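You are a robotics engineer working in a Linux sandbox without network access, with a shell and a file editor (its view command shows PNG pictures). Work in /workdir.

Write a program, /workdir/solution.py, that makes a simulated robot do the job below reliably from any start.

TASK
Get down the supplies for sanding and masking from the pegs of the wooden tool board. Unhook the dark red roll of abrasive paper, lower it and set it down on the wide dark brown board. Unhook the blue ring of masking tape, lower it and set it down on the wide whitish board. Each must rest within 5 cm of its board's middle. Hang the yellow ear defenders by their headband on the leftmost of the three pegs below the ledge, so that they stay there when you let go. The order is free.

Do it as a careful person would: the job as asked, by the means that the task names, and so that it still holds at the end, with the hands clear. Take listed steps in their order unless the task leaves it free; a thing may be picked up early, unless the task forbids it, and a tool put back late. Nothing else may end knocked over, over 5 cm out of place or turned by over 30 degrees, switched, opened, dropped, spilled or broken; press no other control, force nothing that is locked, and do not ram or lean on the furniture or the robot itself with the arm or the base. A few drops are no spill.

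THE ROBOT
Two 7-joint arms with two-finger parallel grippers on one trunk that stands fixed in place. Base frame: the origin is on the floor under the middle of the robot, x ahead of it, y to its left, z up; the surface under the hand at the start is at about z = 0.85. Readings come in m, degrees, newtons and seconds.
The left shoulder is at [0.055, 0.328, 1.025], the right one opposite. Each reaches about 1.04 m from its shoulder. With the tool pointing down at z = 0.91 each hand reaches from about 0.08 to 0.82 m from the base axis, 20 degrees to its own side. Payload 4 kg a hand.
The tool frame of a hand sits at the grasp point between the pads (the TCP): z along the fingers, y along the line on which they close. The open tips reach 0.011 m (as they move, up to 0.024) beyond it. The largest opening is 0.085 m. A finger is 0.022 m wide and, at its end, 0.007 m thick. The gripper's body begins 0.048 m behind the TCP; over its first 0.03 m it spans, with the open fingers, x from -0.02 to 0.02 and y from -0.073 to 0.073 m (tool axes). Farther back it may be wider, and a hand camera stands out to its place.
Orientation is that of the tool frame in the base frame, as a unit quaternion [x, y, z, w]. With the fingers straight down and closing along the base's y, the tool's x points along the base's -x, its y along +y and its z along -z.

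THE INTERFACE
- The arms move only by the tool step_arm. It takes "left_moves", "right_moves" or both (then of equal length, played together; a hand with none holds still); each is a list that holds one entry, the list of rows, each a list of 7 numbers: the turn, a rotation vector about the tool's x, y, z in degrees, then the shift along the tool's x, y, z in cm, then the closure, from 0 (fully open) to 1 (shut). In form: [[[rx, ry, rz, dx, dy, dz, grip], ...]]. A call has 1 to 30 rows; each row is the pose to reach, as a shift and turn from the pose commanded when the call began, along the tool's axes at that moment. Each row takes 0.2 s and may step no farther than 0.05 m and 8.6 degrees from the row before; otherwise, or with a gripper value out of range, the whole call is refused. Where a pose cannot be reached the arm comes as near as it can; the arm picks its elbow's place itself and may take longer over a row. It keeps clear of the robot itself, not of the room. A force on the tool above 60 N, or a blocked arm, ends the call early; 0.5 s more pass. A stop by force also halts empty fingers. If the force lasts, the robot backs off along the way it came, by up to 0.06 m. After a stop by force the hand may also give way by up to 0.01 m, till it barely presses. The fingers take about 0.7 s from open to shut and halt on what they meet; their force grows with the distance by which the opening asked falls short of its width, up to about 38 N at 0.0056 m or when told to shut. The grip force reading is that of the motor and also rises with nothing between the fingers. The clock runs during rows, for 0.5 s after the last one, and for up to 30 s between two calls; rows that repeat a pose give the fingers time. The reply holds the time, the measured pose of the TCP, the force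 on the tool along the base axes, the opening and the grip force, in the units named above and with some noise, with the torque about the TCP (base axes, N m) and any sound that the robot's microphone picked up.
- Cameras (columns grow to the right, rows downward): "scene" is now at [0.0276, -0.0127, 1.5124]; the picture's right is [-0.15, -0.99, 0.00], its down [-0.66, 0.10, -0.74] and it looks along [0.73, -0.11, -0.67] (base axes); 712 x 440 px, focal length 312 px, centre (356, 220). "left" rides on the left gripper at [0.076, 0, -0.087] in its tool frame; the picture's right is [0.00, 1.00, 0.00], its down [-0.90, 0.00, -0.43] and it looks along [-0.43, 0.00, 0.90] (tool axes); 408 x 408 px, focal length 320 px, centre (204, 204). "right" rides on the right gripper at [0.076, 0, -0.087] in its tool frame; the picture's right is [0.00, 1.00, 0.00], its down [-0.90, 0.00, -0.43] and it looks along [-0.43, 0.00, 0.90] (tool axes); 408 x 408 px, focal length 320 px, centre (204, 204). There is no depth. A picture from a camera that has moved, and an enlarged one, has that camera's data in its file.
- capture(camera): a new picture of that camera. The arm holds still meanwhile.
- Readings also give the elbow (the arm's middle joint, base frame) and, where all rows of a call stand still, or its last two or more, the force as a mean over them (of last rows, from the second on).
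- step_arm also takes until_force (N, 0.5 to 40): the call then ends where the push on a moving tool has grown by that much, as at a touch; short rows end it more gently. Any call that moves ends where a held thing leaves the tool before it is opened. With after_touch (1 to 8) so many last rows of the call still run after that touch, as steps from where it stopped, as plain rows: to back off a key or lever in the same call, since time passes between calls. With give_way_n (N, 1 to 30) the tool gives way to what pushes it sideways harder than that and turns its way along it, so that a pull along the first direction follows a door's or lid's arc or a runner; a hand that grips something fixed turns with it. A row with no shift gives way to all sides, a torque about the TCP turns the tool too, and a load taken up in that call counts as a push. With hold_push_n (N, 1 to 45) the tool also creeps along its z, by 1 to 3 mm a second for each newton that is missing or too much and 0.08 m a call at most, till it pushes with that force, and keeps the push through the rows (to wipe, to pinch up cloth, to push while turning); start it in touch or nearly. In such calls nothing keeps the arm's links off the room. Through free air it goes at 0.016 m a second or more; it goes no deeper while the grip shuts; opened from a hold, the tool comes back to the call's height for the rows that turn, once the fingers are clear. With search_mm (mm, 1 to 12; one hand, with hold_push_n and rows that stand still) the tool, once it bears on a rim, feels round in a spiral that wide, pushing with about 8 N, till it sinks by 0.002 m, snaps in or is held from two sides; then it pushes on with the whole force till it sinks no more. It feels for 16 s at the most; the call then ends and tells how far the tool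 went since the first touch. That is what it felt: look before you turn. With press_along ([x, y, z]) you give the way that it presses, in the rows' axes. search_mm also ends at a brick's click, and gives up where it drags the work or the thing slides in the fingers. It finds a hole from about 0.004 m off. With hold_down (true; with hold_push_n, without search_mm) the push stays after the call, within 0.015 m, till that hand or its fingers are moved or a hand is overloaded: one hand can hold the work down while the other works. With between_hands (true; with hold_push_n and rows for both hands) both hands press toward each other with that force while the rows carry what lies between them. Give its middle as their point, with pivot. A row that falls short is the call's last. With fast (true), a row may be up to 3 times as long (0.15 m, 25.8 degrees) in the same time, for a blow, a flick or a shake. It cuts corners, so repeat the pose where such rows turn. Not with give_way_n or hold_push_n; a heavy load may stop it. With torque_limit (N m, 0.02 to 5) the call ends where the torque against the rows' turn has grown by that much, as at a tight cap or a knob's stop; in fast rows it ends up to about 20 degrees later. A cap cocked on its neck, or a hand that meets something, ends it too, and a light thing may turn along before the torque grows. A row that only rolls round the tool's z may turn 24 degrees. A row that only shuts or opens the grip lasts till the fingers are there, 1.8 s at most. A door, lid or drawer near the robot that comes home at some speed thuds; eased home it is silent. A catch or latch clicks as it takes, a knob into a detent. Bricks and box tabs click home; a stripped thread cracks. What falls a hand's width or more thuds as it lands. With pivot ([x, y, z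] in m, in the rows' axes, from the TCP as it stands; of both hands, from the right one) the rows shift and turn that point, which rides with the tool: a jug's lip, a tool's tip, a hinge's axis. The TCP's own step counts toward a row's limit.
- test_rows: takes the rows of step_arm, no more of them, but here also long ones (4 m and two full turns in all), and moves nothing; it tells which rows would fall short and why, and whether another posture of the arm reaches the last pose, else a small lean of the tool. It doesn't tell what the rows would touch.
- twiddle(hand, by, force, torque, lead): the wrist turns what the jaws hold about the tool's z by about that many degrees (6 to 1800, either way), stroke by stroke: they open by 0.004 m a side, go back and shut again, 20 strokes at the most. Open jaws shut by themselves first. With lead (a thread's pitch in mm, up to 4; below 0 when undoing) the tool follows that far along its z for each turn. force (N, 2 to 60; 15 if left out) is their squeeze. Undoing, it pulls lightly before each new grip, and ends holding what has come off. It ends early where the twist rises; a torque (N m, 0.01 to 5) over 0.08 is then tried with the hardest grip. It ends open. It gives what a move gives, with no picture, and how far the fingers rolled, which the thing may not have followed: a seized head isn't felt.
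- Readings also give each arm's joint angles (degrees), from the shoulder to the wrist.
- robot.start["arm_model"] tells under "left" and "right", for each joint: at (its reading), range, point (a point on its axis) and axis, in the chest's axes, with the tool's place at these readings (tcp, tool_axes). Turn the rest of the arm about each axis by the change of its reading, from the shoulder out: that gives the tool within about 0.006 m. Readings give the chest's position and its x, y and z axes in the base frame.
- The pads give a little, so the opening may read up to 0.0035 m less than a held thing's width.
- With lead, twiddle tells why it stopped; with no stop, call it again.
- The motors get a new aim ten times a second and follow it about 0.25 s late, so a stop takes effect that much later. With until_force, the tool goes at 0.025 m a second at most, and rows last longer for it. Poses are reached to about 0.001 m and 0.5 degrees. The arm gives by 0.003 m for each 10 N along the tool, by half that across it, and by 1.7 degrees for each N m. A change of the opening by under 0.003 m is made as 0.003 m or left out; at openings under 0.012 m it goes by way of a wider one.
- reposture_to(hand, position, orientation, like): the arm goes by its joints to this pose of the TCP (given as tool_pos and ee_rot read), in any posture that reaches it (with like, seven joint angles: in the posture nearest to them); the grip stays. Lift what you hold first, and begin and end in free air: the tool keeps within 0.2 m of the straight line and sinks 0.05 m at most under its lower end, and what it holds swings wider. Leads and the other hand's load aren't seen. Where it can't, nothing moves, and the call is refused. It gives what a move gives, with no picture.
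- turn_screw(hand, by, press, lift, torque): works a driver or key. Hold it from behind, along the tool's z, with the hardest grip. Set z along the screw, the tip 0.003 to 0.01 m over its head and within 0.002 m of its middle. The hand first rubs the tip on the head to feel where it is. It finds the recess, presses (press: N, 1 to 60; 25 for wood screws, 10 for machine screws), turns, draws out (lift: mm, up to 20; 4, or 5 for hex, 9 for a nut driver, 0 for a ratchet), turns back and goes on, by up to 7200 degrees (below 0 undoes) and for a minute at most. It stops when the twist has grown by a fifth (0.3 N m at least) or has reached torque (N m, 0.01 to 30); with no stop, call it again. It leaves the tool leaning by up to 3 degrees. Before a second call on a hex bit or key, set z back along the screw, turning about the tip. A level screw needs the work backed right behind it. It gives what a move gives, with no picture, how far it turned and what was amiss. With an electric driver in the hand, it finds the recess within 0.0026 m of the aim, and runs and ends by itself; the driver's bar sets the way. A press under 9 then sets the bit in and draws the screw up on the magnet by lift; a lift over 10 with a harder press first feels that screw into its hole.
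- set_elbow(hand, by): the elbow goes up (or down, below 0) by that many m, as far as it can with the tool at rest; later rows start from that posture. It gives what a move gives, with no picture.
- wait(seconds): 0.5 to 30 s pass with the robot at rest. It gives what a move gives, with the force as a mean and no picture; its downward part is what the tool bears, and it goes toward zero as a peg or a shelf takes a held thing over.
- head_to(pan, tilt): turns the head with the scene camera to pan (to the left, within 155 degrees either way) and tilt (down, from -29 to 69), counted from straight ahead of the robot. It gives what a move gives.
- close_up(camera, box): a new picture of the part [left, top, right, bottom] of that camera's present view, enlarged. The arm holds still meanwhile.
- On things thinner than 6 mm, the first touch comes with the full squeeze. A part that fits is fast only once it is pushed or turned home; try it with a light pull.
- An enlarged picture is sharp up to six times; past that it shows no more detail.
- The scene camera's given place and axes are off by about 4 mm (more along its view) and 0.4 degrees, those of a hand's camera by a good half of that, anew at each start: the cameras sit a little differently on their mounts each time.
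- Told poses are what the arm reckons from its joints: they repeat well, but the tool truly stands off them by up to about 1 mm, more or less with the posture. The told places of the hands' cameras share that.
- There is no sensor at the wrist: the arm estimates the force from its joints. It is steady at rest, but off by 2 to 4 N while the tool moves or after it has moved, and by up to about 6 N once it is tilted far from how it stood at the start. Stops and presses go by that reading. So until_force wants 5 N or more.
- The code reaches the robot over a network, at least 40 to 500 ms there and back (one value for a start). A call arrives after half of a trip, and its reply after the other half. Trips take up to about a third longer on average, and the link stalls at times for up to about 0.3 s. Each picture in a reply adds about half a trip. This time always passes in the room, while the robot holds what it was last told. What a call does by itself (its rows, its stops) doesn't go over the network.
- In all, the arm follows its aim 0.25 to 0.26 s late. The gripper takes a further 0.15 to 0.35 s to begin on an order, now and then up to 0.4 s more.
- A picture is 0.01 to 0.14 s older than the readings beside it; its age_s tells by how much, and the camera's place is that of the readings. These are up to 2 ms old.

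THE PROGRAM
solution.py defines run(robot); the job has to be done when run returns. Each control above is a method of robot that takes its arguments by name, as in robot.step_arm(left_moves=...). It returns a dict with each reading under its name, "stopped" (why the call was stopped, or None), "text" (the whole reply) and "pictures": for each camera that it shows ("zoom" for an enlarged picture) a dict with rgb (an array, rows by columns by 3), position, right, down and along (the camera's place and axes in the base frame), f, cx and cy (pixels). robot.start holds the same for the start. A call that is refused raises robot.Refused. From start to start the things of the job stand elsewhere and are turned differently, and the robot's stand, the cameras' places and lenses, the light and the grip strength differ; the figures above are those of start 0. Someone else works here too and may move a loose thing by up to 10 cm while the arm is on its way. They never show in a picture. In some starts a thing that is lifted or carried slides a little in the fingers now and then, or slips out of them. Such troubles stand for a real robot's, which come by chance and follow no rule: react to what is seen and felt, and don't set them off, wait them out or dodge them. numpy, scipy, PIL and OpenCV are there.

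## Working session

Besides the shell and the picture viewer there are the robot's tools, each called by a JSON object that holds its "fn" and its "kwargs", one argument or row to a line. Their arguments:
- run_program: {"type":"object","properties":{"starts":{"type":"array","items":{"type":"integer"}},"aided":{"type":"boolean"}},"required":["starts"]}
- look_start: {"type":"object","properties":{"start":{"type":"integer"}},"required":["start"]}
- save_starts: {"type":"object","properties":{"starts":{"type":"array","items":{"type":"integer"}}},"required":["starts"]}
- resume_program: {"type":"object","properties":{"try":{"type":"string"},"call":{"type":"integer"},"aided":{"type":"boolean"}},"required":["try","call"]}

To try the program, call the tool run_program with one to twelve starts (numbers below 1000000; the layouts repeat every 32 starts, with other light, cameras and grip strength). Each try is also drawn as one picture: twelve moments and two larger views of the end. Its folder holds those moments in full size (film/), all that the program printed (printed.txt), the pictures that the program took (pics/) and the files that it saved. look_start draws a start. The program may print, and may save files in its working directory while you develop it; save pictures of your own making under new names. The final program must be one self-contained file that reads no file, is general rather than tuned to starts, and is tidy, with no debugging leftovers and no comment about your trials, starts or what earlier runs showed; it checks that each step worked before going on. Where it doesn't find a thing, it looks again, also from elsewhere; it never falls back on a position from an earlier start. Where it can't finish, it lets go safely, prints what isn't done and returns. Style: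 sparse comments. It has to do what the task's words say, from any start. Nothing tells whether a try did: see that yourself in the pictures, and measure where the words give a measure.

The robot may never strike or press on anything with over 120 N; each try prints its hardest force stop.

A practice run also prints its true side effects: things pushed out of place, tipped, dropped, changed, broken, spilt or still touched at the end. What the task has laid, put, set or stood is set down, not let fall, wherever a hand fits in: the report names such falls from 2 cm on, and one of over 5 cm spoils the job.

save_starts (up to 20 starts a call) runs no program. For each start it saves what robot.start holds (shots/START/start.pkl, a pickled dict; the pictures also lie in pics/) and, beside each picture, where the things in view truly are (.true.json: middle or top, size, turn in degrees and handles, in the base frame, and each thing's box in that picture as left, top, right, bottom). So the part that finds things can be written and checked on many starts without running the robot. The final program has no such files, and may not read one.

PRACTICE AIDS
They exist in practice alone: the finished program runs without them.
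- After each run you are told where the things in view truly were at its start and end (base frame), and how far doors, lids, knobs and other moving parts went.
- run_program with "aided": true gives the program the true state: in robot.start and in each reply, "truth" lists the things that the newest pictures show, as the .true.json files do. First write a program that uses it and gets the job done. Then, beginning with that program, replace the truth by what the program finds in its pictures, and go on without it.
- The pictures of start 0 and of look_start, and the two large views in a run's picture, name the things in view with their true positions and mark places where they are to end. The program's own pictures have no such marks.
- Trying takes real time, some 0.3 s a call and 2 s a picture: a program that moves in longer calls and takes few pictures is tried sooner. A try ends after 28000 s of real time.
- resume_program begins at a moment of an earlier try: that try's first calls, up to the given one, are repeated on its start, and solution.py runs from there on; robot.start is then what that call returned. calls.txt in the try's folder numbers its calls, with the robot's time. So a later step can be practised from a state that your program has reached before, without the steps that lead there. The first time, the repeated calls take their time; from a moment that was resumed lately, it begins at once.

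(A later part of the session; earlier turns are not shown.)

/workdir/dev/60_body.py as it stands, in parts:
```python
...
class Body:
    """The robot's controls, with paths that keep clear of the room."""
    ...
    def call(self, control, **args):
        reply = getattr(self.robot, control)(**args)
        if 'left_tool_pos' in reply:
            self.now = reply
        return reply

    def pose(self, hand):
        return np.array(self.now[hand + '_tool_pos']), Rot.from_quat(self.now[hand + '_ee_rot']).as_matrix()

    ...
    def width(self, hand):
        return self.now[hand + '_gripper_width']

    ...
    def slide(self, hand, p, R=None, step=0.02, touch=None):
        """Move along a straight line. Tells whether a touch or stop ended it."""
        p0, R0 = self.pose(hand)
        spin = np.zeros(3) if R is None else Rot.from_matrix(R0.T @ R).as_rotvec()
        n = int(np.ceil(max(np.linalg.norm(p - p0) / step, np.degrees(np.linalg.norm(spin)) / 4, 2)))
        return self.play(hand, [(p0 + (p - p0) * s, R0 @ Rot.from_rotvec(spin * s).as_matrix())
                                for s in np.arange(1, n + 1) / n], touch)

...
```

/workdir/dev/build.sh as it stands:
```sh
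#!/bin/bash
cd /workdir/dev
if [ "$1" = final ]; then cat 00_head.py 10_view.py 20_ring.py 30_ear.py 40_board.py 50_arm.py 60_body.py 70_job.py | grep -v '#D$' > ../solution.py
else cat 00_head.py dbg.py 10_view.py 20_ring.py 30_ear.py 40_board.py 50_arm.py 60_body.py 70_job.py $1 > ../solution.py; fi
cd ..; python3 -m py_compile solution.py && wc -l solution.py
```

```bash
cd /workdir; cat > dev/show.sh <<'E'
#!/bin/bash
# condensed log
sed -E "s/ \{'stopped in row.*//; s/array//g; s/ +/ /g; s/: the force on the tool changed.*//" $1/printed.txt | cut -c1-${2:-210}
E
chmod +x dev/show.sh; dev/show.sh runs/008_start0 330 | awk '/^tip/{f=1} f' | head -75
```

```text
tip [0.9286 0.0025 1.2295] 0.22527073 was [ 0.9236 -0.0015 1.2285]
play left 3 [ 0.7539 -0.0561 1.2093] at [ 0.7536 -0.0564 1.2092] F [-2.3, 2.5, -1.3] w 0.0853 t 147.5 
go left [0.307 0.2349 1.0305] q [ 9. -5. -0. 115. -11. 70. -34.] got [ 8. -5. -1. 115. -11. 70. -34.] t 154.7 None
track [0.3231 0.1649 0.876 ] [ 0.1951 0.9637 -0.1822] [0.0362 0.1786 0.9833] 0.91
grip left 0.03 0.0299 0.0 [1.3, 2.1, -0.3] None
play left 4 [0.3015 0.2268 0.9617] at [0.3014 0.2276 0.9613] F [1.2, 2.3, 2.0] w 0.0299 t 158.9 
track [0.3234 0.1643 0.876 ] [ 0.2076 0.9611 -0.1822] [0.0385 0.1781 0.9833] 0.9
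play left 2 [0.3011 0.2193 0.9223] at [0.301 0.2188 0.9227] F [1.0, 2.2, 1.4] w 0.0299 t 160.5 
track [0.3229 0.1642 0.876 ] [ 0.1856 0.9656 -0.1822] [0.0344 0.179 0.9833] 0.83
play left 2 [0.2992 0.218 0.9184] at [0.2998 0.2182 0.9181] F [1.5, 2.5, 1.4] w 0.0299 t 162.1 
play left 9 [0.298 0.2116 0.883 ] at [0.2981 0.2116 0.8835] F [0.5, 2.5, 1.8] w 0.0299 t 164.6 
grip left 0 0.0112 38.0 [0.9, 2.3, 1.9] None
play left 13 [0.2983 0.2117 1.0336] at [0.297 0.2117 1.0023] F [1.2, 2.4, 0.8] w 0.0 t 169.5 stopped in row 11 (left hand): the held thing left the tool; the commanded pose is now the measured one
ear defenders onto the leftmost peg: it slipped out of the fingers
TROUBLE at t 169.5
grip left 0.085 0.0847 0.1 [1.2, 2.5, 0.7] None
go left [0.27 0.4455 1.18 ] q [-11. -10. 13. 91. 2. 99. 25.] got [-10. -10. 14. 91. 3. 99. 24.] t 178.7 None
plan 4.81 right [ 0.6335 0.7611 -0.1396] [-0.2625 0.0417 -0.964 ]
go right [0.189 0.264 1.0274] q [ 66. 47. -12. 42. -6. 94. 64.] got [ 66. 47. -13. 42. -6. 94. 64.] t 187.7 None
track [0.0965 0.2898 0.9252] [-0.3572 0.3853 -0.8509] [-0.2823 0.8238 0.4916] 0.95
ear defenders onto the leftmost peg: it is out of reach
TROUBLE at t 187.7
go right [ 0.27 -0.4455 1.18 ] q [-11. -10. 13. 91. 2. 99. 25.] got [-10. -11. 14. 91. 3. 99. 25.] t 195.7 None
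plan 4.7 right [ 0.6368 0.7583 -0.1396] [-0.2623 0.0429 -0.964 ]
go right [0.19 0.2635 1.0274] q [ 66. 46. -12. 42. -6. 94. 64.] got [ 66. 47. -13. 42. -6. 94. 64.] t 205.3 None
track [0.0908 0.285 0.9185] [-0.3895 0.3799 -0.839 ] [-0.327 0.7946 0.5116] 0.95
ear defenders onto the leftmost peg: it is out of reach
TROUBLE at t 205.3
go right [ 0.27 -0.4455 1.18 ] q [-11. -10. 13. 91. 2. 99. 25.] got [ -8. -11. 16. 91. 3. 99. 24.] t 213.3 None
plan 4.7 right [ 0.6349 0.7599 -0.1396] [-0.2625 0.0422 -0.964 ]
go right [0.1896 0.2635 1.0274] q [ 66. 46. -12. 42. -6. 94. 64.] got [ 66. 47. -13. 42. -6. 93. 64.] t 223.0 None
track [0.0843 0.2751 0.9119] [-0.4328 0.3077 -0.8474] [-0.3903 0.7833 0.4838] 0.95
ear defenders onto the leftmost peg: it is out of reach
TROUBLE at t 223.0
go right [ 0.27 -0.4455 1.18 ] q [-11. -10. 13. 91. 2. 99. 25.] got [-10. -10. 15. 91. 3. 99. 25.] t 230.9 None
board whitish board (0.8054503, ([ 0.518, -0.18 , 0.87 ]), ([-0.0523, 0.9986, 0. ]))
spot masking tape (([ 0.5457, -0.1856, 0.8652]), ([-0.0559, 0.0089, 0.9984]), 0.796875) (([ 0.5325, -0.181 , 0.8813]), ([-0.0186, 0.0063, 0.9998]), 0.9562448455969944)
board dark brown board (0.7637834, ([ 0.49 , -0.448, 0.872]), ([-0.0523, 0.9986, 0. ]))
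spot abrasive roll (([ 0.5011, -0.4518, 0.894 ]), ([ 0.0024, -0.0534, 0.9986]), 0.8070934256055363) (([ 0.4984, -0.4484, 0.899 ]), ([0.0035, 0.0048, 1. ]), 0.9253641441244114)
plan 4.75 right [ 0.6328 0.7616 -0.1396] [-0.2626 0.0415 -0.964 ]
go right [0.1889 0.2628 1.0274] q [ 66. 46. -12. 42. -6. 94. 64.] got [ 66. 47. -13. 42. -6. 94. 64.] t 242.7 None
track [0.0881 0.2759 0.9177] [-0.419 0.3081 -0.8541] [-0.3974 0.7835 0.4776] 0.94
ear defenders onto the leftmost peg: it is out of reach
TROUBLE at t 242.7
go right [ 0.27 -0.4455 1.18 ] q [-11. -10. 13. 91. 2. 99. 25.] got [ -9. -11. 15. 91. 3. 99. 24.] t 250.6 None
plan 4.72 right [ 0.6419 0.754 -0.1396] [-0.2621 0.0446 -0.964 ]
go right [0.19 0.2611 1.0274] q [ 66. 46. -13. 43. -6. 93. 64.] got [ 65. 46. -14. 43. -6. 93. 64.] t 260.2 None
track [0.1273 0.2888 0.936 ] [ 0.0523 0.3091 -0.9496] [0.4012 0.8643 0.3034] 0.88
ear defenders onto the leftmost peg: it is out of reach
TROUBLE at t 260.2
go right [ 0.27 -0.4455 1.18 ] q [-11. -10. 13. 91. 2. 99. 25.] got [ -9. -11. 15. 91. 3. 99. 24.] t 268.2 None
plan 4.77 right [ 0.634 0.7606 -0.1396] [-0.2625 0.0419 -0.964 ]
go right [0.1893 0.2638 1.0274] q [ 66. 47. -12. 42. -6. 94. 64.] got [ 65. 47. -14. 42. -5. 94. 64.] t 278.0 None
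track [0.1217 0.2967 0.964 ] [-0.0842 0.8607 -0.5021] [-0.1594 0.4858 0.8594] 0.91
ear defenders onto the leftmost peg: it is out of reach
TROUBLE at t 278.0
go right [ 0.27 -0.4455 1.18 ] q [-11. -10. 13. 91. 2. 99. 25.] got [ -9. -10. 15. 91. 3. 99. 25.] t 285.9 None
plan 4.72 right [ 0.6357 0.7592 -0.1396] [-0.2624 0.0425 -0.964 ]
go right [0.1895 0.2638 1.0274] q [ 66. 47. -12. 42. -6. 94. 64.] got [ 65. 47. -14. 42. -5. 94. 64.] t 295.5 None
track [0.0997 0.2721 0.9272] [-0.2047 0.4454 -0.8716] [-0.2646 0.8321 0.4874] 0.22
ear defenders onto the leftmost peg: it is no longer where it was
TROUBLE at t 295.5
go right [ 0.27 -0.4455 1.18 ] q [-11. -10. 13. 91. 2. 99. 25.] got [-12. -10. 13. 91. 2. 99. 25.] t 304.1 None
board whitish board (0.807917, ([ 0.518, -0.18 , 0.87 ]), ([-0.0523, 0.9986, 0. ]))
spot masking tape (([ 0.5491, -0.1864, 0.8614]), ([-0.0696, 0.0246, 0.9973]), 0.7997382198952879) (([ 0.5325, -0.181 , 0.8813]), ([-0.0166, 0.0064, 0.9998]), 0.9576639069142985)
board dark brown board (0.7674922, ([ 0.49 , -0.448, 0.872]), ([-0.0523, 0.9986, 0. ]))
spot abrasive roll (([ 0.5025, -0.4537, 0.8921]), ([ 0.0053, 0.0357, -0.9993]), 0.8120104438642297) (([ 0.4987, -0.4488, 0.8986]), ([-0.0004, 0.0046, 1. ]), 0.9246116691366156)
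plan 4.73 right [ 0.6401 0.7555 -0.1396] [-0.2622 0.044 -0.964 ]
go right [0.19 0.2617 1.0274] q [ 66. 46. -13. 43. -6. 93. 64.] got [ 66. 46. -13. 43. -6. 93. 64.] t 315.3 None
track [0.0944 0.2822 0.9181] [-0.357 0.3538 -0.8645] [-0.335 0.8154 0.4721] 0.95
ear defenders onto the leftmost peg: it is out of reach
TROUBLE at t 315.3
go right [ 0.27 -0.4455 1.18 ] q [-11. -10. 13. 91. 2. 99. 25.] got [-11. -10. 14. 91. 2. 99. 25.] t 323.3 None
plan 4.65 right [ 0.6376 0.7576 -0.1396] [-0.2623 0.0431 -0.964 ]
go right [0.1896 0.2614 1.0274] q [ 66. 46. -13. 43. -6. 93. 64.] got [ 65. 47. -14. 43. -5. 93. 64.] t 332.9 None
```

```bash
cd /workdir; for s in 4 6; do echo == $s; dev/show.sh runs/008_start$s 260 | grep -n -B2 "^TROUBLE" | grep -v "^--" | grep -v TROUBLE; done
```

```text
== 4
113-on_peg [ 61.2051 -14.3334 -27.6472] 0.0 54.4597304073464
114-ear defenders onto the leftmost peg: they did not stay on the peg
128-play right 13 [ 0.816 -0.1698 1.0321] at [ 0.8152 -0.1698 0.9785] F [2.0, -0.7, -4.3] w 0.0113 t 210.0 {'right hand out of reach, approached as far as the arm can': 'row 9 (row 9: joint 4 at its end (1 is at the shoulder); short by 0.008 m and 0.0 degrees)'}
129-ear defenders onto the leftmost peg: the right arm falls short
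180-on_peg [ 63.7882 -22.6008 -8.9801] 0.0 57.21748931507713
181-ear defenders onto the leftmost peg: they did not stay on the peg
209-aim 8 0.0035 3.6
210-ear defenders onto the leftmost peg: they have turned too far in the fingers
262-on_peg [ 54.0542 -21.4754 -25.6269] 0.0 51.81527629015748
263-ear defenders onto the leftmost peg: they did not stay on the peg
279-play right 8 [ 0.5776 -0.5478 0.883 ] at [ 0.578 -0.553 0.9115] F [1.3, 1.2, -0.6] w 0.0296 t 428.6 stopped in row 3 (right hand)
280-ear defenders onto the leftmost peg: something is in the way of the fingers
299-play right 8 [ 0.5688 -0.5409 0.8847] at [ 0.5634 -0.5391 0.9134] F [2.0, -1.2, -0.8] w 0.0304 t 454.0 stopped in row 3 (right hand)
300-ear defenders onto the leftmost peg: something is in the way of the fingers
324-aim 8 -0.0017 1.4
325-ear defenders onto the leftmost peg: they have turned too far in the fingers
374-on_peg [ 0.1136 0.0771 -0.284 ] 0.99 48.836260610846516
375-ear defenders onto the leftmost peg: they did not stay on the peg
== 6
44-follow abrasive roll [ 0.3562 -0.9396 1.0396] [-0.9706 -0.1386 0.1968] 0.05 from [ 0.2373 -1.0283 0.9937] [-0.7947 -0.5424 -0.2726]
45-abrasive roll onto the dark brown board: it is no longer where it was
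191-play right 8 [0.2612 0.1437 1.0199] at [0.2605 0.1439 1.0203] F [0.2, 0.0, -1.2] w 0.0196 t 320.0 
192-masking tape onto the whitish board: it cannot be set down on the whitish board
310-play right 8 [0.2619 0.1439 1.02 ] at [0.2618 0.1433 1.0204] F [-1.5, -0.2, -1.2] w 0.0192 t 492.6 
311-masking tape onto the whitish board: it cannot be set down on the whitish board
```

```bash
cd /workdir; dev/show.sh runs/008_start4 200 | sed -n '72,128p'; ls runs/008_start4/film
```

```text
go right [ 0.27 -0.4454 1.18 ] q [-11. -10. 13. 91. 2. 99. 25.] got [-12. -10. 13. 91. 3. 99. 25.] t 114.0 None
plan 6.33 right [-0.9812 0.1336 -0.1396] [ 0.1038 -0.2447 -0.964 ]
grip right 0.085 0.0846 0.0 [2.7, -0.2, -0.1] None
go right [ 0.8 -0.1541 1.2054] q [ 22. 30. 0. 96. -35. -41. 28.] got [ 23. 30. 1. 96. -35. -42. 27.] t 123.6 None
play right 6 [ 0.8 -0.0441 1.2054] at [ 0.8002 -0.044 1.2054] F [2.6, -2.1, -1.8] w 0.0846 t 125.5 
tip [ 0.925 -0.1001 1.2254] 0.20310786 was [ 0.92 -0.0991 1.2254]
play right 3 [ 0.7502 -0.044 1.2054] at [ 0.75 -0.0445 1.2063] F [2.6, -2.3, -0.4] w 0.0846 t 126.8 
refused it found no way there; nothing moved
play right 30 [ 0.3447 -0.0178 1.1758] at [ 0.3444 -0.018 1.1759] F [1.6, -0.3, -2.0] w 0.0846 t 133.6 
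play right 18 [ 0.2184 -0.1049 1.0274] at [ 0.2177 -0.1043 1.0282] F [1.8, -0.1, -0.1] w 0.0846 t 137.8 
sweep q [ -54. -48. -68. 107. -29. 90. -107.] got [ -50. -23. -91. 106. -9. 79. -137.]
track [ 0.2937 -0.1417 0.876 ] [-0.8215 -0.5403 -0.1822] [-0.1523 -0.1001 0.9833] 0.92
grip right 0.03 0.0296 0.1 [1.9, -0.1, -0.1] None
play right 4 [ 0.2325 -0.1133 0.9599] at [ 0.2321 -0.1138 0.9593] F [1.5, 1.5, 1.4] w 0.0296 t 141.5 
track [ 0.2943 -0.1416 0.876 ] [-0.8239 -0.5366 -0.1822] [-0.1527 -0.0994 0.9833] 0.95
play right 2 [ 0.2374 -0.1226 0.9213] at [ 0.2374 -0.122 0.9219] F [2.7, -0.6, 0.1] w 0.0296 t 142.7 
track [ 0.2939 -0.142 0.876 ] [-0.8211 -0.541 -0.1822] [-0.1522 -0.1003 0.9833] 0.95
play right 2 [ 0.2373 -0.1243 0.9175] at [ 0.2374 -0.1245 0.9177] F [2.2, 0.5, 1.7] w 0.0296 t 143.8 
play right 10 [ 0.2411 -0.1331 0.8828] at [ 0.2413 -0.1333 0.8827] F [0.5, 0.5, 2.1] w 0.0296 t 146.4 
grip right 0 0.0109 41.6 [0.7, -0.3, 2.3] None
play right 13 [ 0.2414 -0.1334 1.0327] at [ 0.2405 -0.1336 1.0331] F [1.5, -1.1, -3.9] w 0.0109 t 151.4 
held [-0.004 -0.0516 0.0143] 0.0127 [ 0.5085 10.3174 -3.7662] 0.98
aim 0 0.0351 0.3
play right 30 [ 0.6116 -0.0604 1.2096] at [ 0.6105 -0.0608 1.2119] F [3.6, 0.2, -3.3] w 0.0109 t 158.5 
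play right 24 [ 0.7714 -0.1346 1.2543] at [ 0.7721 -0.1343 1.2525] F [3.5, -0.6, -4.1] w 0.0105 t 163.9 
sweep q [ 29. 24. 11. 98. -22. -34. 61.] got [ 54. 28. 48. 99. -4. -30. 29.]
held [-0.0026 -0.0517 0.0113] 0.011 [0.64 8.6044 1.3677] 0.98
aim 0 0.028 1.1
play right 5 [ 0.8688 -0.1331 1.2471] at [ 0.8688 -0.1332 1.2467] F [3.7, -2.3, -2.1] w 0.0105 t 165.7 
held [-0.0034 -0.0517 0.0096] 0.0045 [ 1.3433 2.6788 -0.1367] 0.97
aim 0 0.024 1.4
play right 2 [ 0.8795 -0.1321 1.2467] at [ 0.8802 -0.132 1.2466] F [2.8, -1.7, -1.8] w 0.0105 t 167.1 
play right 17 [ 0.9443 -0.1321 1.2411] at [ 0.9405 -0.1329 1.241 ] F [-0.7, -1.0, -3.9] w 0.0105 t 171.3 stopped in row 17 (right hand)
held [-0.0032 -0.0516 0.0053] 0.0072 [ 0.487 -3.2622 -0.3898] 0.98
aim 0 0.028 1.0
play right 2 [ 0.9478 -0.1328 1.2401] at [ 0.9405 -0.1311 1.241 ] F [0.4, -0.4, -3.8] w 0.0105 t 172.7 stopped in row 2 (right hand)
play right 10 [ 0.9478 -0.1328 1.2041] at [ 0.9406 -0.1324 1.2408] F [0.6, -0.2, -3.7] w 0.0105 t 173.7 stopped in row 2 (right hand)
grip right 0.026500000000000003 0.0269 0.6 [3.5, -1.9, -2.7] None
play right 8 [ 0.8815 -0.1322 1.2461] at [ 0.881 -0.1326 1.2455] F [3.8, -1.2, -4.5] w 0.0269 t 177.4 
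go right [ 0.765 -0.1001 1.1654] q [ 36. 33. 9. 100. -40. -48. 24.] got [ 37. 33. 10. 100. -40. -48. 24.] t 180.2 None
grip right 0.085 0.085 0.0 [2.2, -1.7, -3.7] None
on_peg [ 61.2051 -14.3334 -27.6472] 0.0 54.4597304073464
ear defenders onto the leftmost peg: they did not stay on the peg
TROUBLE at t 182.2
go right [ 0.27 -0.4454 1.18 ] q [-11. -10. 13. 91. 2. 99. 25.] got [-11. -10. 14. 91. 2. 99. 25.] t 193.3 None
plan 6.65 right [ 0.6025 -0.7858 0.1396] [ 0.264 0.0312 -0.964 ]
go right [ 0.763 -0.188 1.0274] q [10. 50. -6. 34. 6. 80. 25.] got [11. 50. -3. 34. 5. 80. 25.] t 197.4 None
track [ 0.8491 -0.2133 0.876 ] [ 0.0531 0.9818 -0.1822] [0.0098 0.182 0.9833] 0.94
grip right 0.03 0.03 0.2 [1.8, 0.2, -1.3] None
play right 4 [ 0.7937 -0.1746 0.9599] at [ 0.7936 -0.1738 0.9607] F [0.5, -1.1, -1.2] w 0.03 t 201.0 
track [ 0.8487 -0.2126 0.876 ] [ 0.0736 0.9805 -0.1822] [0.0136 0.1817 0.9833] 0.97
play right 3 [ 0.8047 -0.1717 0.9213] at [ 0.805 -0.172 0.9211] F [2.0, -0.6, 0.8] w 0.03 t 202.3 
track [ 0.8483 -0.2126 0.876 ] [ 0.0985 0.9783 -0.1822] [0.0183 0.1813 0.9833] 0.96
play right 2 [ 0.8065 -0.1707 0.9175] at [ 0.8059 -0.1705 0.9173] F [1.0, 0.1, -1.7] w 0.03 t 203.5 
play right 9 [ 0.816 -0.17 0.8828] at [ 0.8157 -0.1704 0.8823] F [1.3, 0.0, -0.8] w 0.03 t 205.9 
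grip right 0 0.0113 41.6 [0.3, 0.7, -1.4] None
play right 13 [ 0.816 -0.1698 1.0321] at [ 0.8152 -0.1698 0.9785] F [2.0, -0.7, -4.3] w 0.0113 t 210.0 {'right hand out of reach, approached as far as the arm can': 'row 9 (row 9: joint 4 at its end (
00_0s.png
01_35s.png
02_72s.png
03_109s.png
04_164s.png
05_219s.png
06_266s.png
07_349s.png
08_439s.png
09_514s.png
10_573s.png
11_639s.png
```

View /workdir/runs/008_start0/film.png

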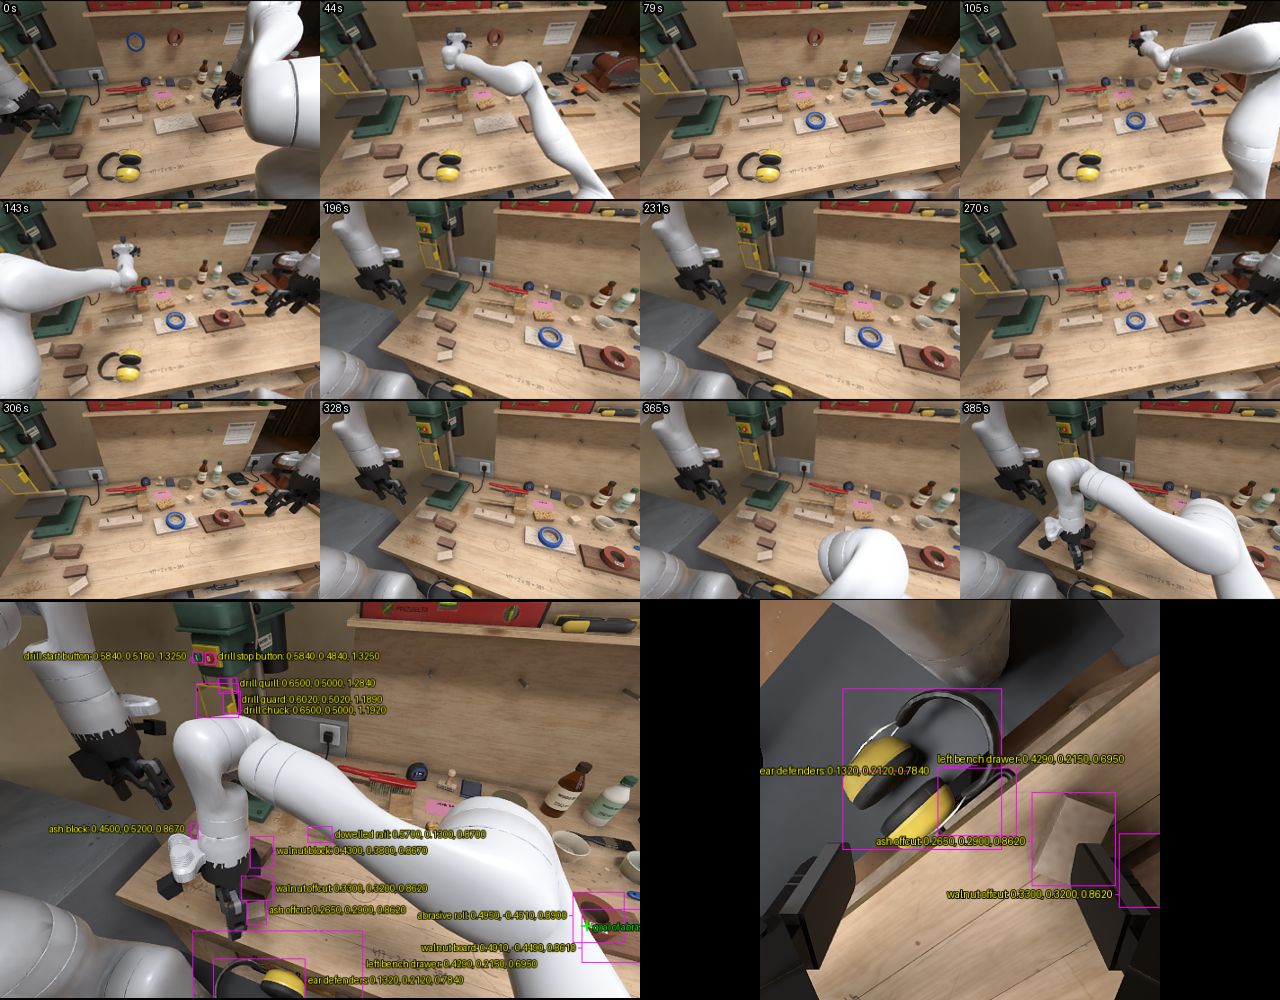

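```bash
cd /workdir; for d in runs/007_start? runs/008_start?; do echo $d $(grep -E "^held" $d/printed.txt | head -4 | sed -E 's/^held \[[^]]*\] //; s/ +/ /g' | tr '\n' '|'); done; dev/show.sh runs/008_start6 230 | sed -n '3,9p;36,48p;125,140p'
```

```text
runs/007_start0 0.0481 [ 5.3266 29.7825 2.8115] 0.98|0.0021 [0.1182 1.115 0.5253] 0.98|
runs/007_start1 0.0044 [-0.1777 -0.6846 1.0624] 0.99|0.0048 [-0.1336 1.7471 -0.1587] 0.99|0.0023 [-0.633 0.7886 -0.1076] 0.98|0.0035 [-1.3898 -1.1592 0.9984] 0.99|
runs/007_start2 0.0098 [-3.5395 -2.1722 -0.6498] 0.99|0.0092 [ 2.3564 3.1664 -1.5719] 0.99|0.003 [1.1792 0.0552 0.3388] 0.99|0.0061 [-2.195 -1.505 0.2364] 0.99|
runs/008_start0
runs/008_start3 0.0098 [ 4.0858 -3.8563 -2.1021] 0.99|0.0088 [-2.2625 4.1299 -1.3387] 0.99|0.0007 [-0.2046 0.3329 0.0936] 0.98|0.0059 [ 2.0425 -2.0747 -0.0712] 0.99|
runs/008_start4 0.0127 [ 0.5085 10.3174 -3.7662] 0.98|0.011 [0.64 8.6044 1.3677] 0.98|0.0045 [ 1.3433 2.6788 -0.1367] 0.97|0.0072 [ 0.487 -3.2622 -0.3898] 0.98|
runs/008_start5 0.0111 [ 5.8954 -3.7197 -2.6388] 0.97|0.0117 [-4.8002 3.6067 -0.6487] 0.99|0.001 [-0.2497 0.4727 0.1043] 0.99|0.0069 [ 2.2045 -2.1944 1.1597] 0.99|
runs/008_start6 0.0054 [-1.2723 -2.4613 2.1572] 1.0|0.0057 [ 0.9282 3.3538 -1.373 ] 1.0|0.0012 [-0.1045 -0.094 0.5526] 1.0|0.0041 [-1.1657 -1.4791 0.4921] 1.0|
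runs/008_start7 0.014 [ 4.5391 -3.4295 3.227 ] 0.97|0.0093 [-4.768 3.9611 -0.0439] 0.99|0.0023 [-1.5749 1.0607 0.1125] 0.98|0.0017 [ 0.1787 -0.7866 0.1316] 0.99|
runs/008_start8 0.0109 [ 4.0038 -3.0351 -3.1172] 0.99|0.0057 [-2.3145 3.2189 1.4323] 0.99|0.0019 [-0.3152 0.0617 0.6 ] 1.0|0.0048 [-0.1449 -1.9487 -1.1768] 1.0|
runs/008_start9 0.0134 [ 5.0527 -1.7505 0.2436] 0.98|0.0105 [-3.4336 2.9658 -0.896 ] 0.99|0.0024 [-1.4782 -0.3447 0.2994] 0.99|0.0038 [ 1.6436 -1.3241 -0.8739] 0.98|
spot masking tape (([0.93 , 0.0004, 1.1997]), ([ 0.9754, -0.1265, -0.1805]), 0.7976710334788938) (([ 0.9201, -0.0004, 1.2026]), ([ 0.9667, -0.2165, -0.1364]), 0.9624291497975709)
spot abrasive roll (([ 0.9694, -0.2628, 1.2005]), ([ 0.9976, 0.048 , -0.0496]), 0.7852941176470588) (([ 0.921 , -0.2509, 1.2152]), ([ 0.9823, 0.1772, -0.06 ]), 0.9130232196940281)
bare [ 0.921 -0.5014 1.2352] (([ 0.912 , -0.4964, 1.2392]), 0.27243945)
peg [ 0.9201 -0.0004 1.2356]
board whitish board (1.1392305, ([ 0.554, -0.168, 0.87 ]), ([0.1045, 0.9945, 0. ]))
spot masking tape (([0.93 , 0.0004, 1.1997]), ([ 0.9754, -0.1265, -0.1805]), 0.7976710334788938) (([ 0.9203, -0.0004, 1.2025]), ([ 0.9669, -0.2156, -0.1368]), 0.9629779650032404)
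plan 2.18 right [-0.2134 -0.9765 0.0302] [ 0.9669 -0.2156 -0.1368]
grip right 0.085 0.0851 0.2 [-0.2, 0.2, -0.9] None
board whitish board (0.9642553059384317, ([ 0.548, -0.166, 0.87 ]), ([0.1045, 0.9945, 0. ]))
in place? (([ 0.548, -0.166, 0.87 ]), ([0.1045, 0.9945, 0. ])) (([ 0.5458, -0.1633, 0.8773]), ([ 0.0416, -0.0012, 0.9991]), 0.9195871033515993)
go right [ 0.27 -0.4454 1.18 ] q [-11. -10. 13. 91. 2. 99. 25.] got [-11. -11. 14. 91. 3. 99. 25.] t 74.6 None
board dark brown board (1.1944617, ([ 0.478, -0.412, 0.872]), ([-0.9781, 0.2079, 0. ]))
spot abrasive roll (([ 0.2551, -1.0381, 0.9893]), ([0.9354, 0.223 , 0.2743]), 0.8441011235955056) (([ 0.2373, -1.0283, 0.9937]), ([0.7947, 0.5424, 0.2726]), 0.7104421294397506)
plan 2.86 right [ 0.282 -0.7276 0.6254] [-0.5897 -0.6456 -0.4852]
go right [ 0.3269 -0.8963 1.0515] q [-29. 45. 20. 70. 49. 73. 28.] got [-29. 45. 20. 70. 50. 74. 28.] t 79.8 None
follow abrasive roll [ 0.3562 -0.9396 1.0396] [-0.9706 -0.1386 0.1968] 0.05 from [ 0.2373 -1.0283 0.9937] [-0.7947 -0.5424 -0.2726]
abrasive roll onto the dark brown board: it is no longer where it was
TROUBLE at t 79.8
go right [ 0.27 -0.4454 1.18 ] q [-29. -10. -0. 91. 0. 99. 29.] got [-27. -10. 1. 91. 0. 99. 28.] t 86.7 None
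board dark brown board (1.1946496, ([ 0.478, -0.412, 0.872]), ([-0.9781, 0.2079, 0. ]))
spot masking tape (([ 0.5661, -0.1701, 0.8709]), ([-0.0528, -0.0123, 0.9985]), 0.8158844765342961) (([ 0.5516, -0.1667, 0.8866]), ([-0.0145, -0.0001, 0.9999]), 0.9656095343904656)
go left [0.258 0.1 1.04 ] q [ 49. 1. -0. 107. 0. 72. -46.] got [ 33. 1. -16. 107. 1. 72. -47.] t 237.5 None
grip left 0.085 0.0847 0.3 [0.7, 0.9, 2.4] None
board whitish board (0.30932845557743566, ([0.248, 0.034, 0.87 ]), ([-0.3584, 0.9336, 0. ]))
in place? (([0.248, 0.034, 0.87 ]), ([-0.3584, 0.9336, 0. ])) None
plan 0.78 right [ 0.866 -0.5 0. ] [ 0. 0. -1.]
go left [0.27 0.4456 1.18 ] q [-11. -10. 13. 91. 2. 99. 25.] got [-11. -10. 14. 91. 2. 99. 25.] t 244.2 None
go right [ 0.5116 -0.1436 1.0521] q [ 16. 25. -10. 73. 4. 82. 34.] got [ 16. 26. -11. 73. 5. 82. 34.] t 247.2 None
follow masking tape [ 0.5459 -0.1671 0.8769] [-0.0077 -0.0429 -0.999 ] 0.93 from [ 0.5516 -0.1667 0.8866] [ 0. 0. -1.]
grip right 0.03962693304105358 0.0395 0.1 [0.1, 0.2, -0.1] None
play right 5 [ 0.5059 -0.144 0.9724] at [ 0.5061 -0.1433 0.9724] F [1.0, -0.4, 0.1] w 0.0395 t 251.7 
follow masking tape [ 0.5462 -0.1672 0.8775] [-0.0149 -0.0369 -0.9992] 0.94 from [ 0.5459 -0.1671 0.8769] [-0. -0. -1.]
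play right 2 [ 0.5062 -0.1441 0.933 ] at [ 0.506 -0.1446 0.9329] F [1.4, 0.1, 0.4] w 0.0395 t 253.5 
follow masking tape [ 0.546 -0.1673 0.8777] [-0.0074 -0.0317 -0.9995] 0.95 from [ 0.5462 -0.1672 0.8775] [-0. -0. -1.]
play right 2 [ 0.506 -0.1443 0.9292] at [ 0.5062 -0.1444 0.9292] F [1.1, 0.1, 0.6] w 0.0395 t 255.2 
play right 9 [ 0.506 -0.1443 0.8932] at [ 0.5061 -0.144 0.8931] F [0.1, -1.0, 1.5] w 0.0395 t 257.8 
```

View /workdir/runs/008_start6/film.png

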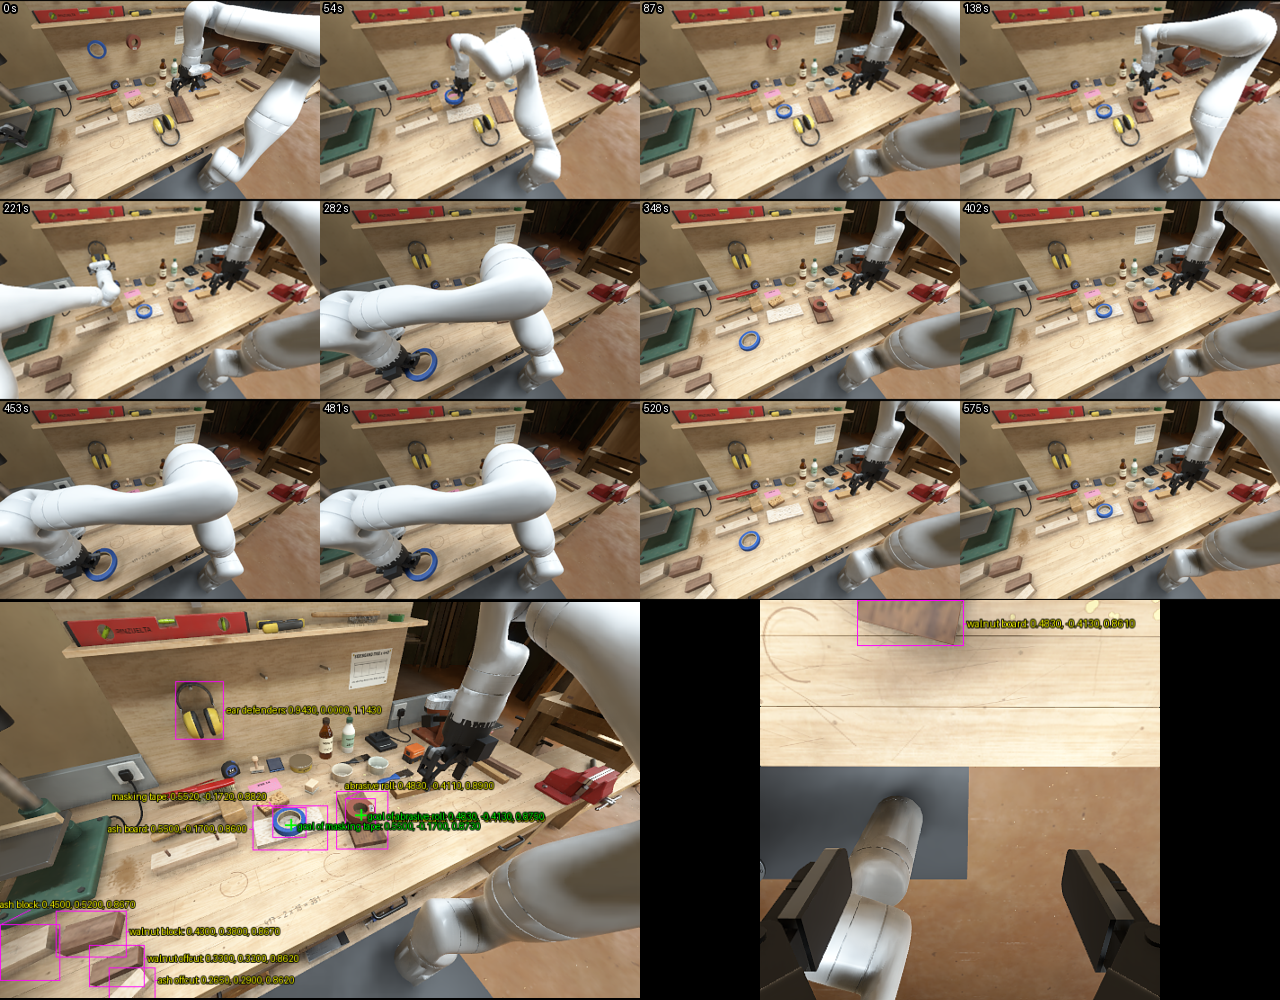

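```bash
cd /workdir; grep -n -E "^(6[0-9]|7[0-9]|8[0-9]) " runs/008_start0/calls.txt | cut -d: -f2 | tr '\n' ';'
cat > dev/exp2.py <<'E'

def run(robot):
    b=Body(robot); h='left'; b.closure[h]=1
    def truth():
        r=b.call('capture',camera=h)
        t=[t for t in r['truth'] if t['name']=='ear defenders']
        print('T',r['t'],b.pose(h)[0],b.width(h),r[h+'_finger_force'],r[h+'_force'],t and (t[0]['centre'],t[0]['yaw'],t[0]['tilt'],t[0]['handles']))
    truth()
    p=b.pose(h)[0]
    for k in range(1,14):
        b.slide(h,p+Z*.012*k,step=.012); truth()
    b.call('wait',seconds=3); truth()
E
dev/build.sh exp2.py
```

```text
60 128.2 s capture;61 130.8 s reposture_to;62 131.1 s capture;63 131.5 s close_up;64 133.4 s step_arm;65 135.7 s reposture_to;66 143.4 s reposture_to;67 143.7 s capture;68 145.8 s step_arm;69 146.0 s capture;70 147.5 s step_arm;71 154.7 s reposture_to;72 154.9 s capture;73 157.3 s step_arm;74 158.9 s step_arm;75 159.1 s capture;76 160.5 s step_arm;77 160.8 s capture;78 162.1 s step_arm;79 164.6 s step_arm;80 166.6 s step_arm;81 169.5 s step_arm;82 171.8 s step_arm;83 174.6 s wait;84 178.7 s reposture_to;85 178.9 s capture;86 179.3 s close_up;87 181.6 s head_to;88 181.9 s capture;89 187.7 s reposture_to;1296 solution.py
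```

```bash
cd /workdir; ls; ls dev runs; wc -l dev/*.py; cat dev/build.sh; cat dev/exp2.py
```

```text
__pycache__
dev
pics
runs
shots
solution.py
start0
tmp
dev:
00_head.py
10_view.py
20_ring.py
30_ear.py
40_board.py
50_arm.py
60_body.py
70_job.py
aided.py
base.py
build.sh
dbg.py
exp1.py
exp2.py
kin.py
mont.py
show.sh
t_cal.py
t_carve.py
t_feat.py
t_feat2.py
t_find.py
t_plan.py
t_ring.py
util.py
util2.py

runs:
003_start0
004_start0
005_start0
006_start0
007_start0
007_start1
007_start2
008_start0
008_start3
008_start4
008_start5
008_start6
008_start7
008_start8
008_start9
   78 dev/00_head.py
  109 dev/10_view.py
  131 dev/20_ring.py
  157 dev/30_ear.py
   77 dev/40_board.py
   78 dev/50_arm.py
  228 dev/60_body.py
  423 dev/70_job.py
  102 dev/aided.py
   34 dev/base.py
    3 dev/dbg.py
   38 dev/exp1.py
   12 dev/exp2.py
   62 dev/kin.py
   15 dev/mont.py
   30 dev/t_cal.py
   25 dev/t_carve.py
   25 dev/t_feat.py
   24 dev/t_feat2.py
   35 dev/t_find.py
   50 dev/t_plan.py
   13 dev/t_ring.py
   14 dev/util.py
   16 dev/util2.py
 1779 total
#!/bin/bash
cd /workdir/dev
if [ "$1" = final ]; then cat 00_head.py 10_view.py 20_ring.py 30_ear.py 40_board.py 50_arm.py 60_body.py 70_job.py | grep -v '#D$' > ../solution.py
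else cat 00_head.py dbg.py 10_view.py 20_ring.py 30_ear.py 40_board.py 50_arm.py 60_body.py 70_job.py $1 > ../solution.py; fi
cd ..; python3 -m py_compile solution.py && wc -l solution.py

def run(robot):
    b=Body(robot); h='left'; b.closure[h]=1
    def truth():
        r=b.call('capture',camera=h)
        t=[t for t in r['truth'] if t['name']=='ear defenders']
        print('T',r['t'],b.pose(h)[0],b.width(h),r[h+'_finger_force'],r[h+'_force'],t and (t[0]['centre'],t[0]['yaw'],t[0]['tilt'],t[0]['handles']))
    truth()
    p=b.pose(h)[0]
    for k in range(1,14):
        b.slide(h,p+Z*.012*k,step=.012); truth()
    b.call('wait',seconds=3); truth()
```

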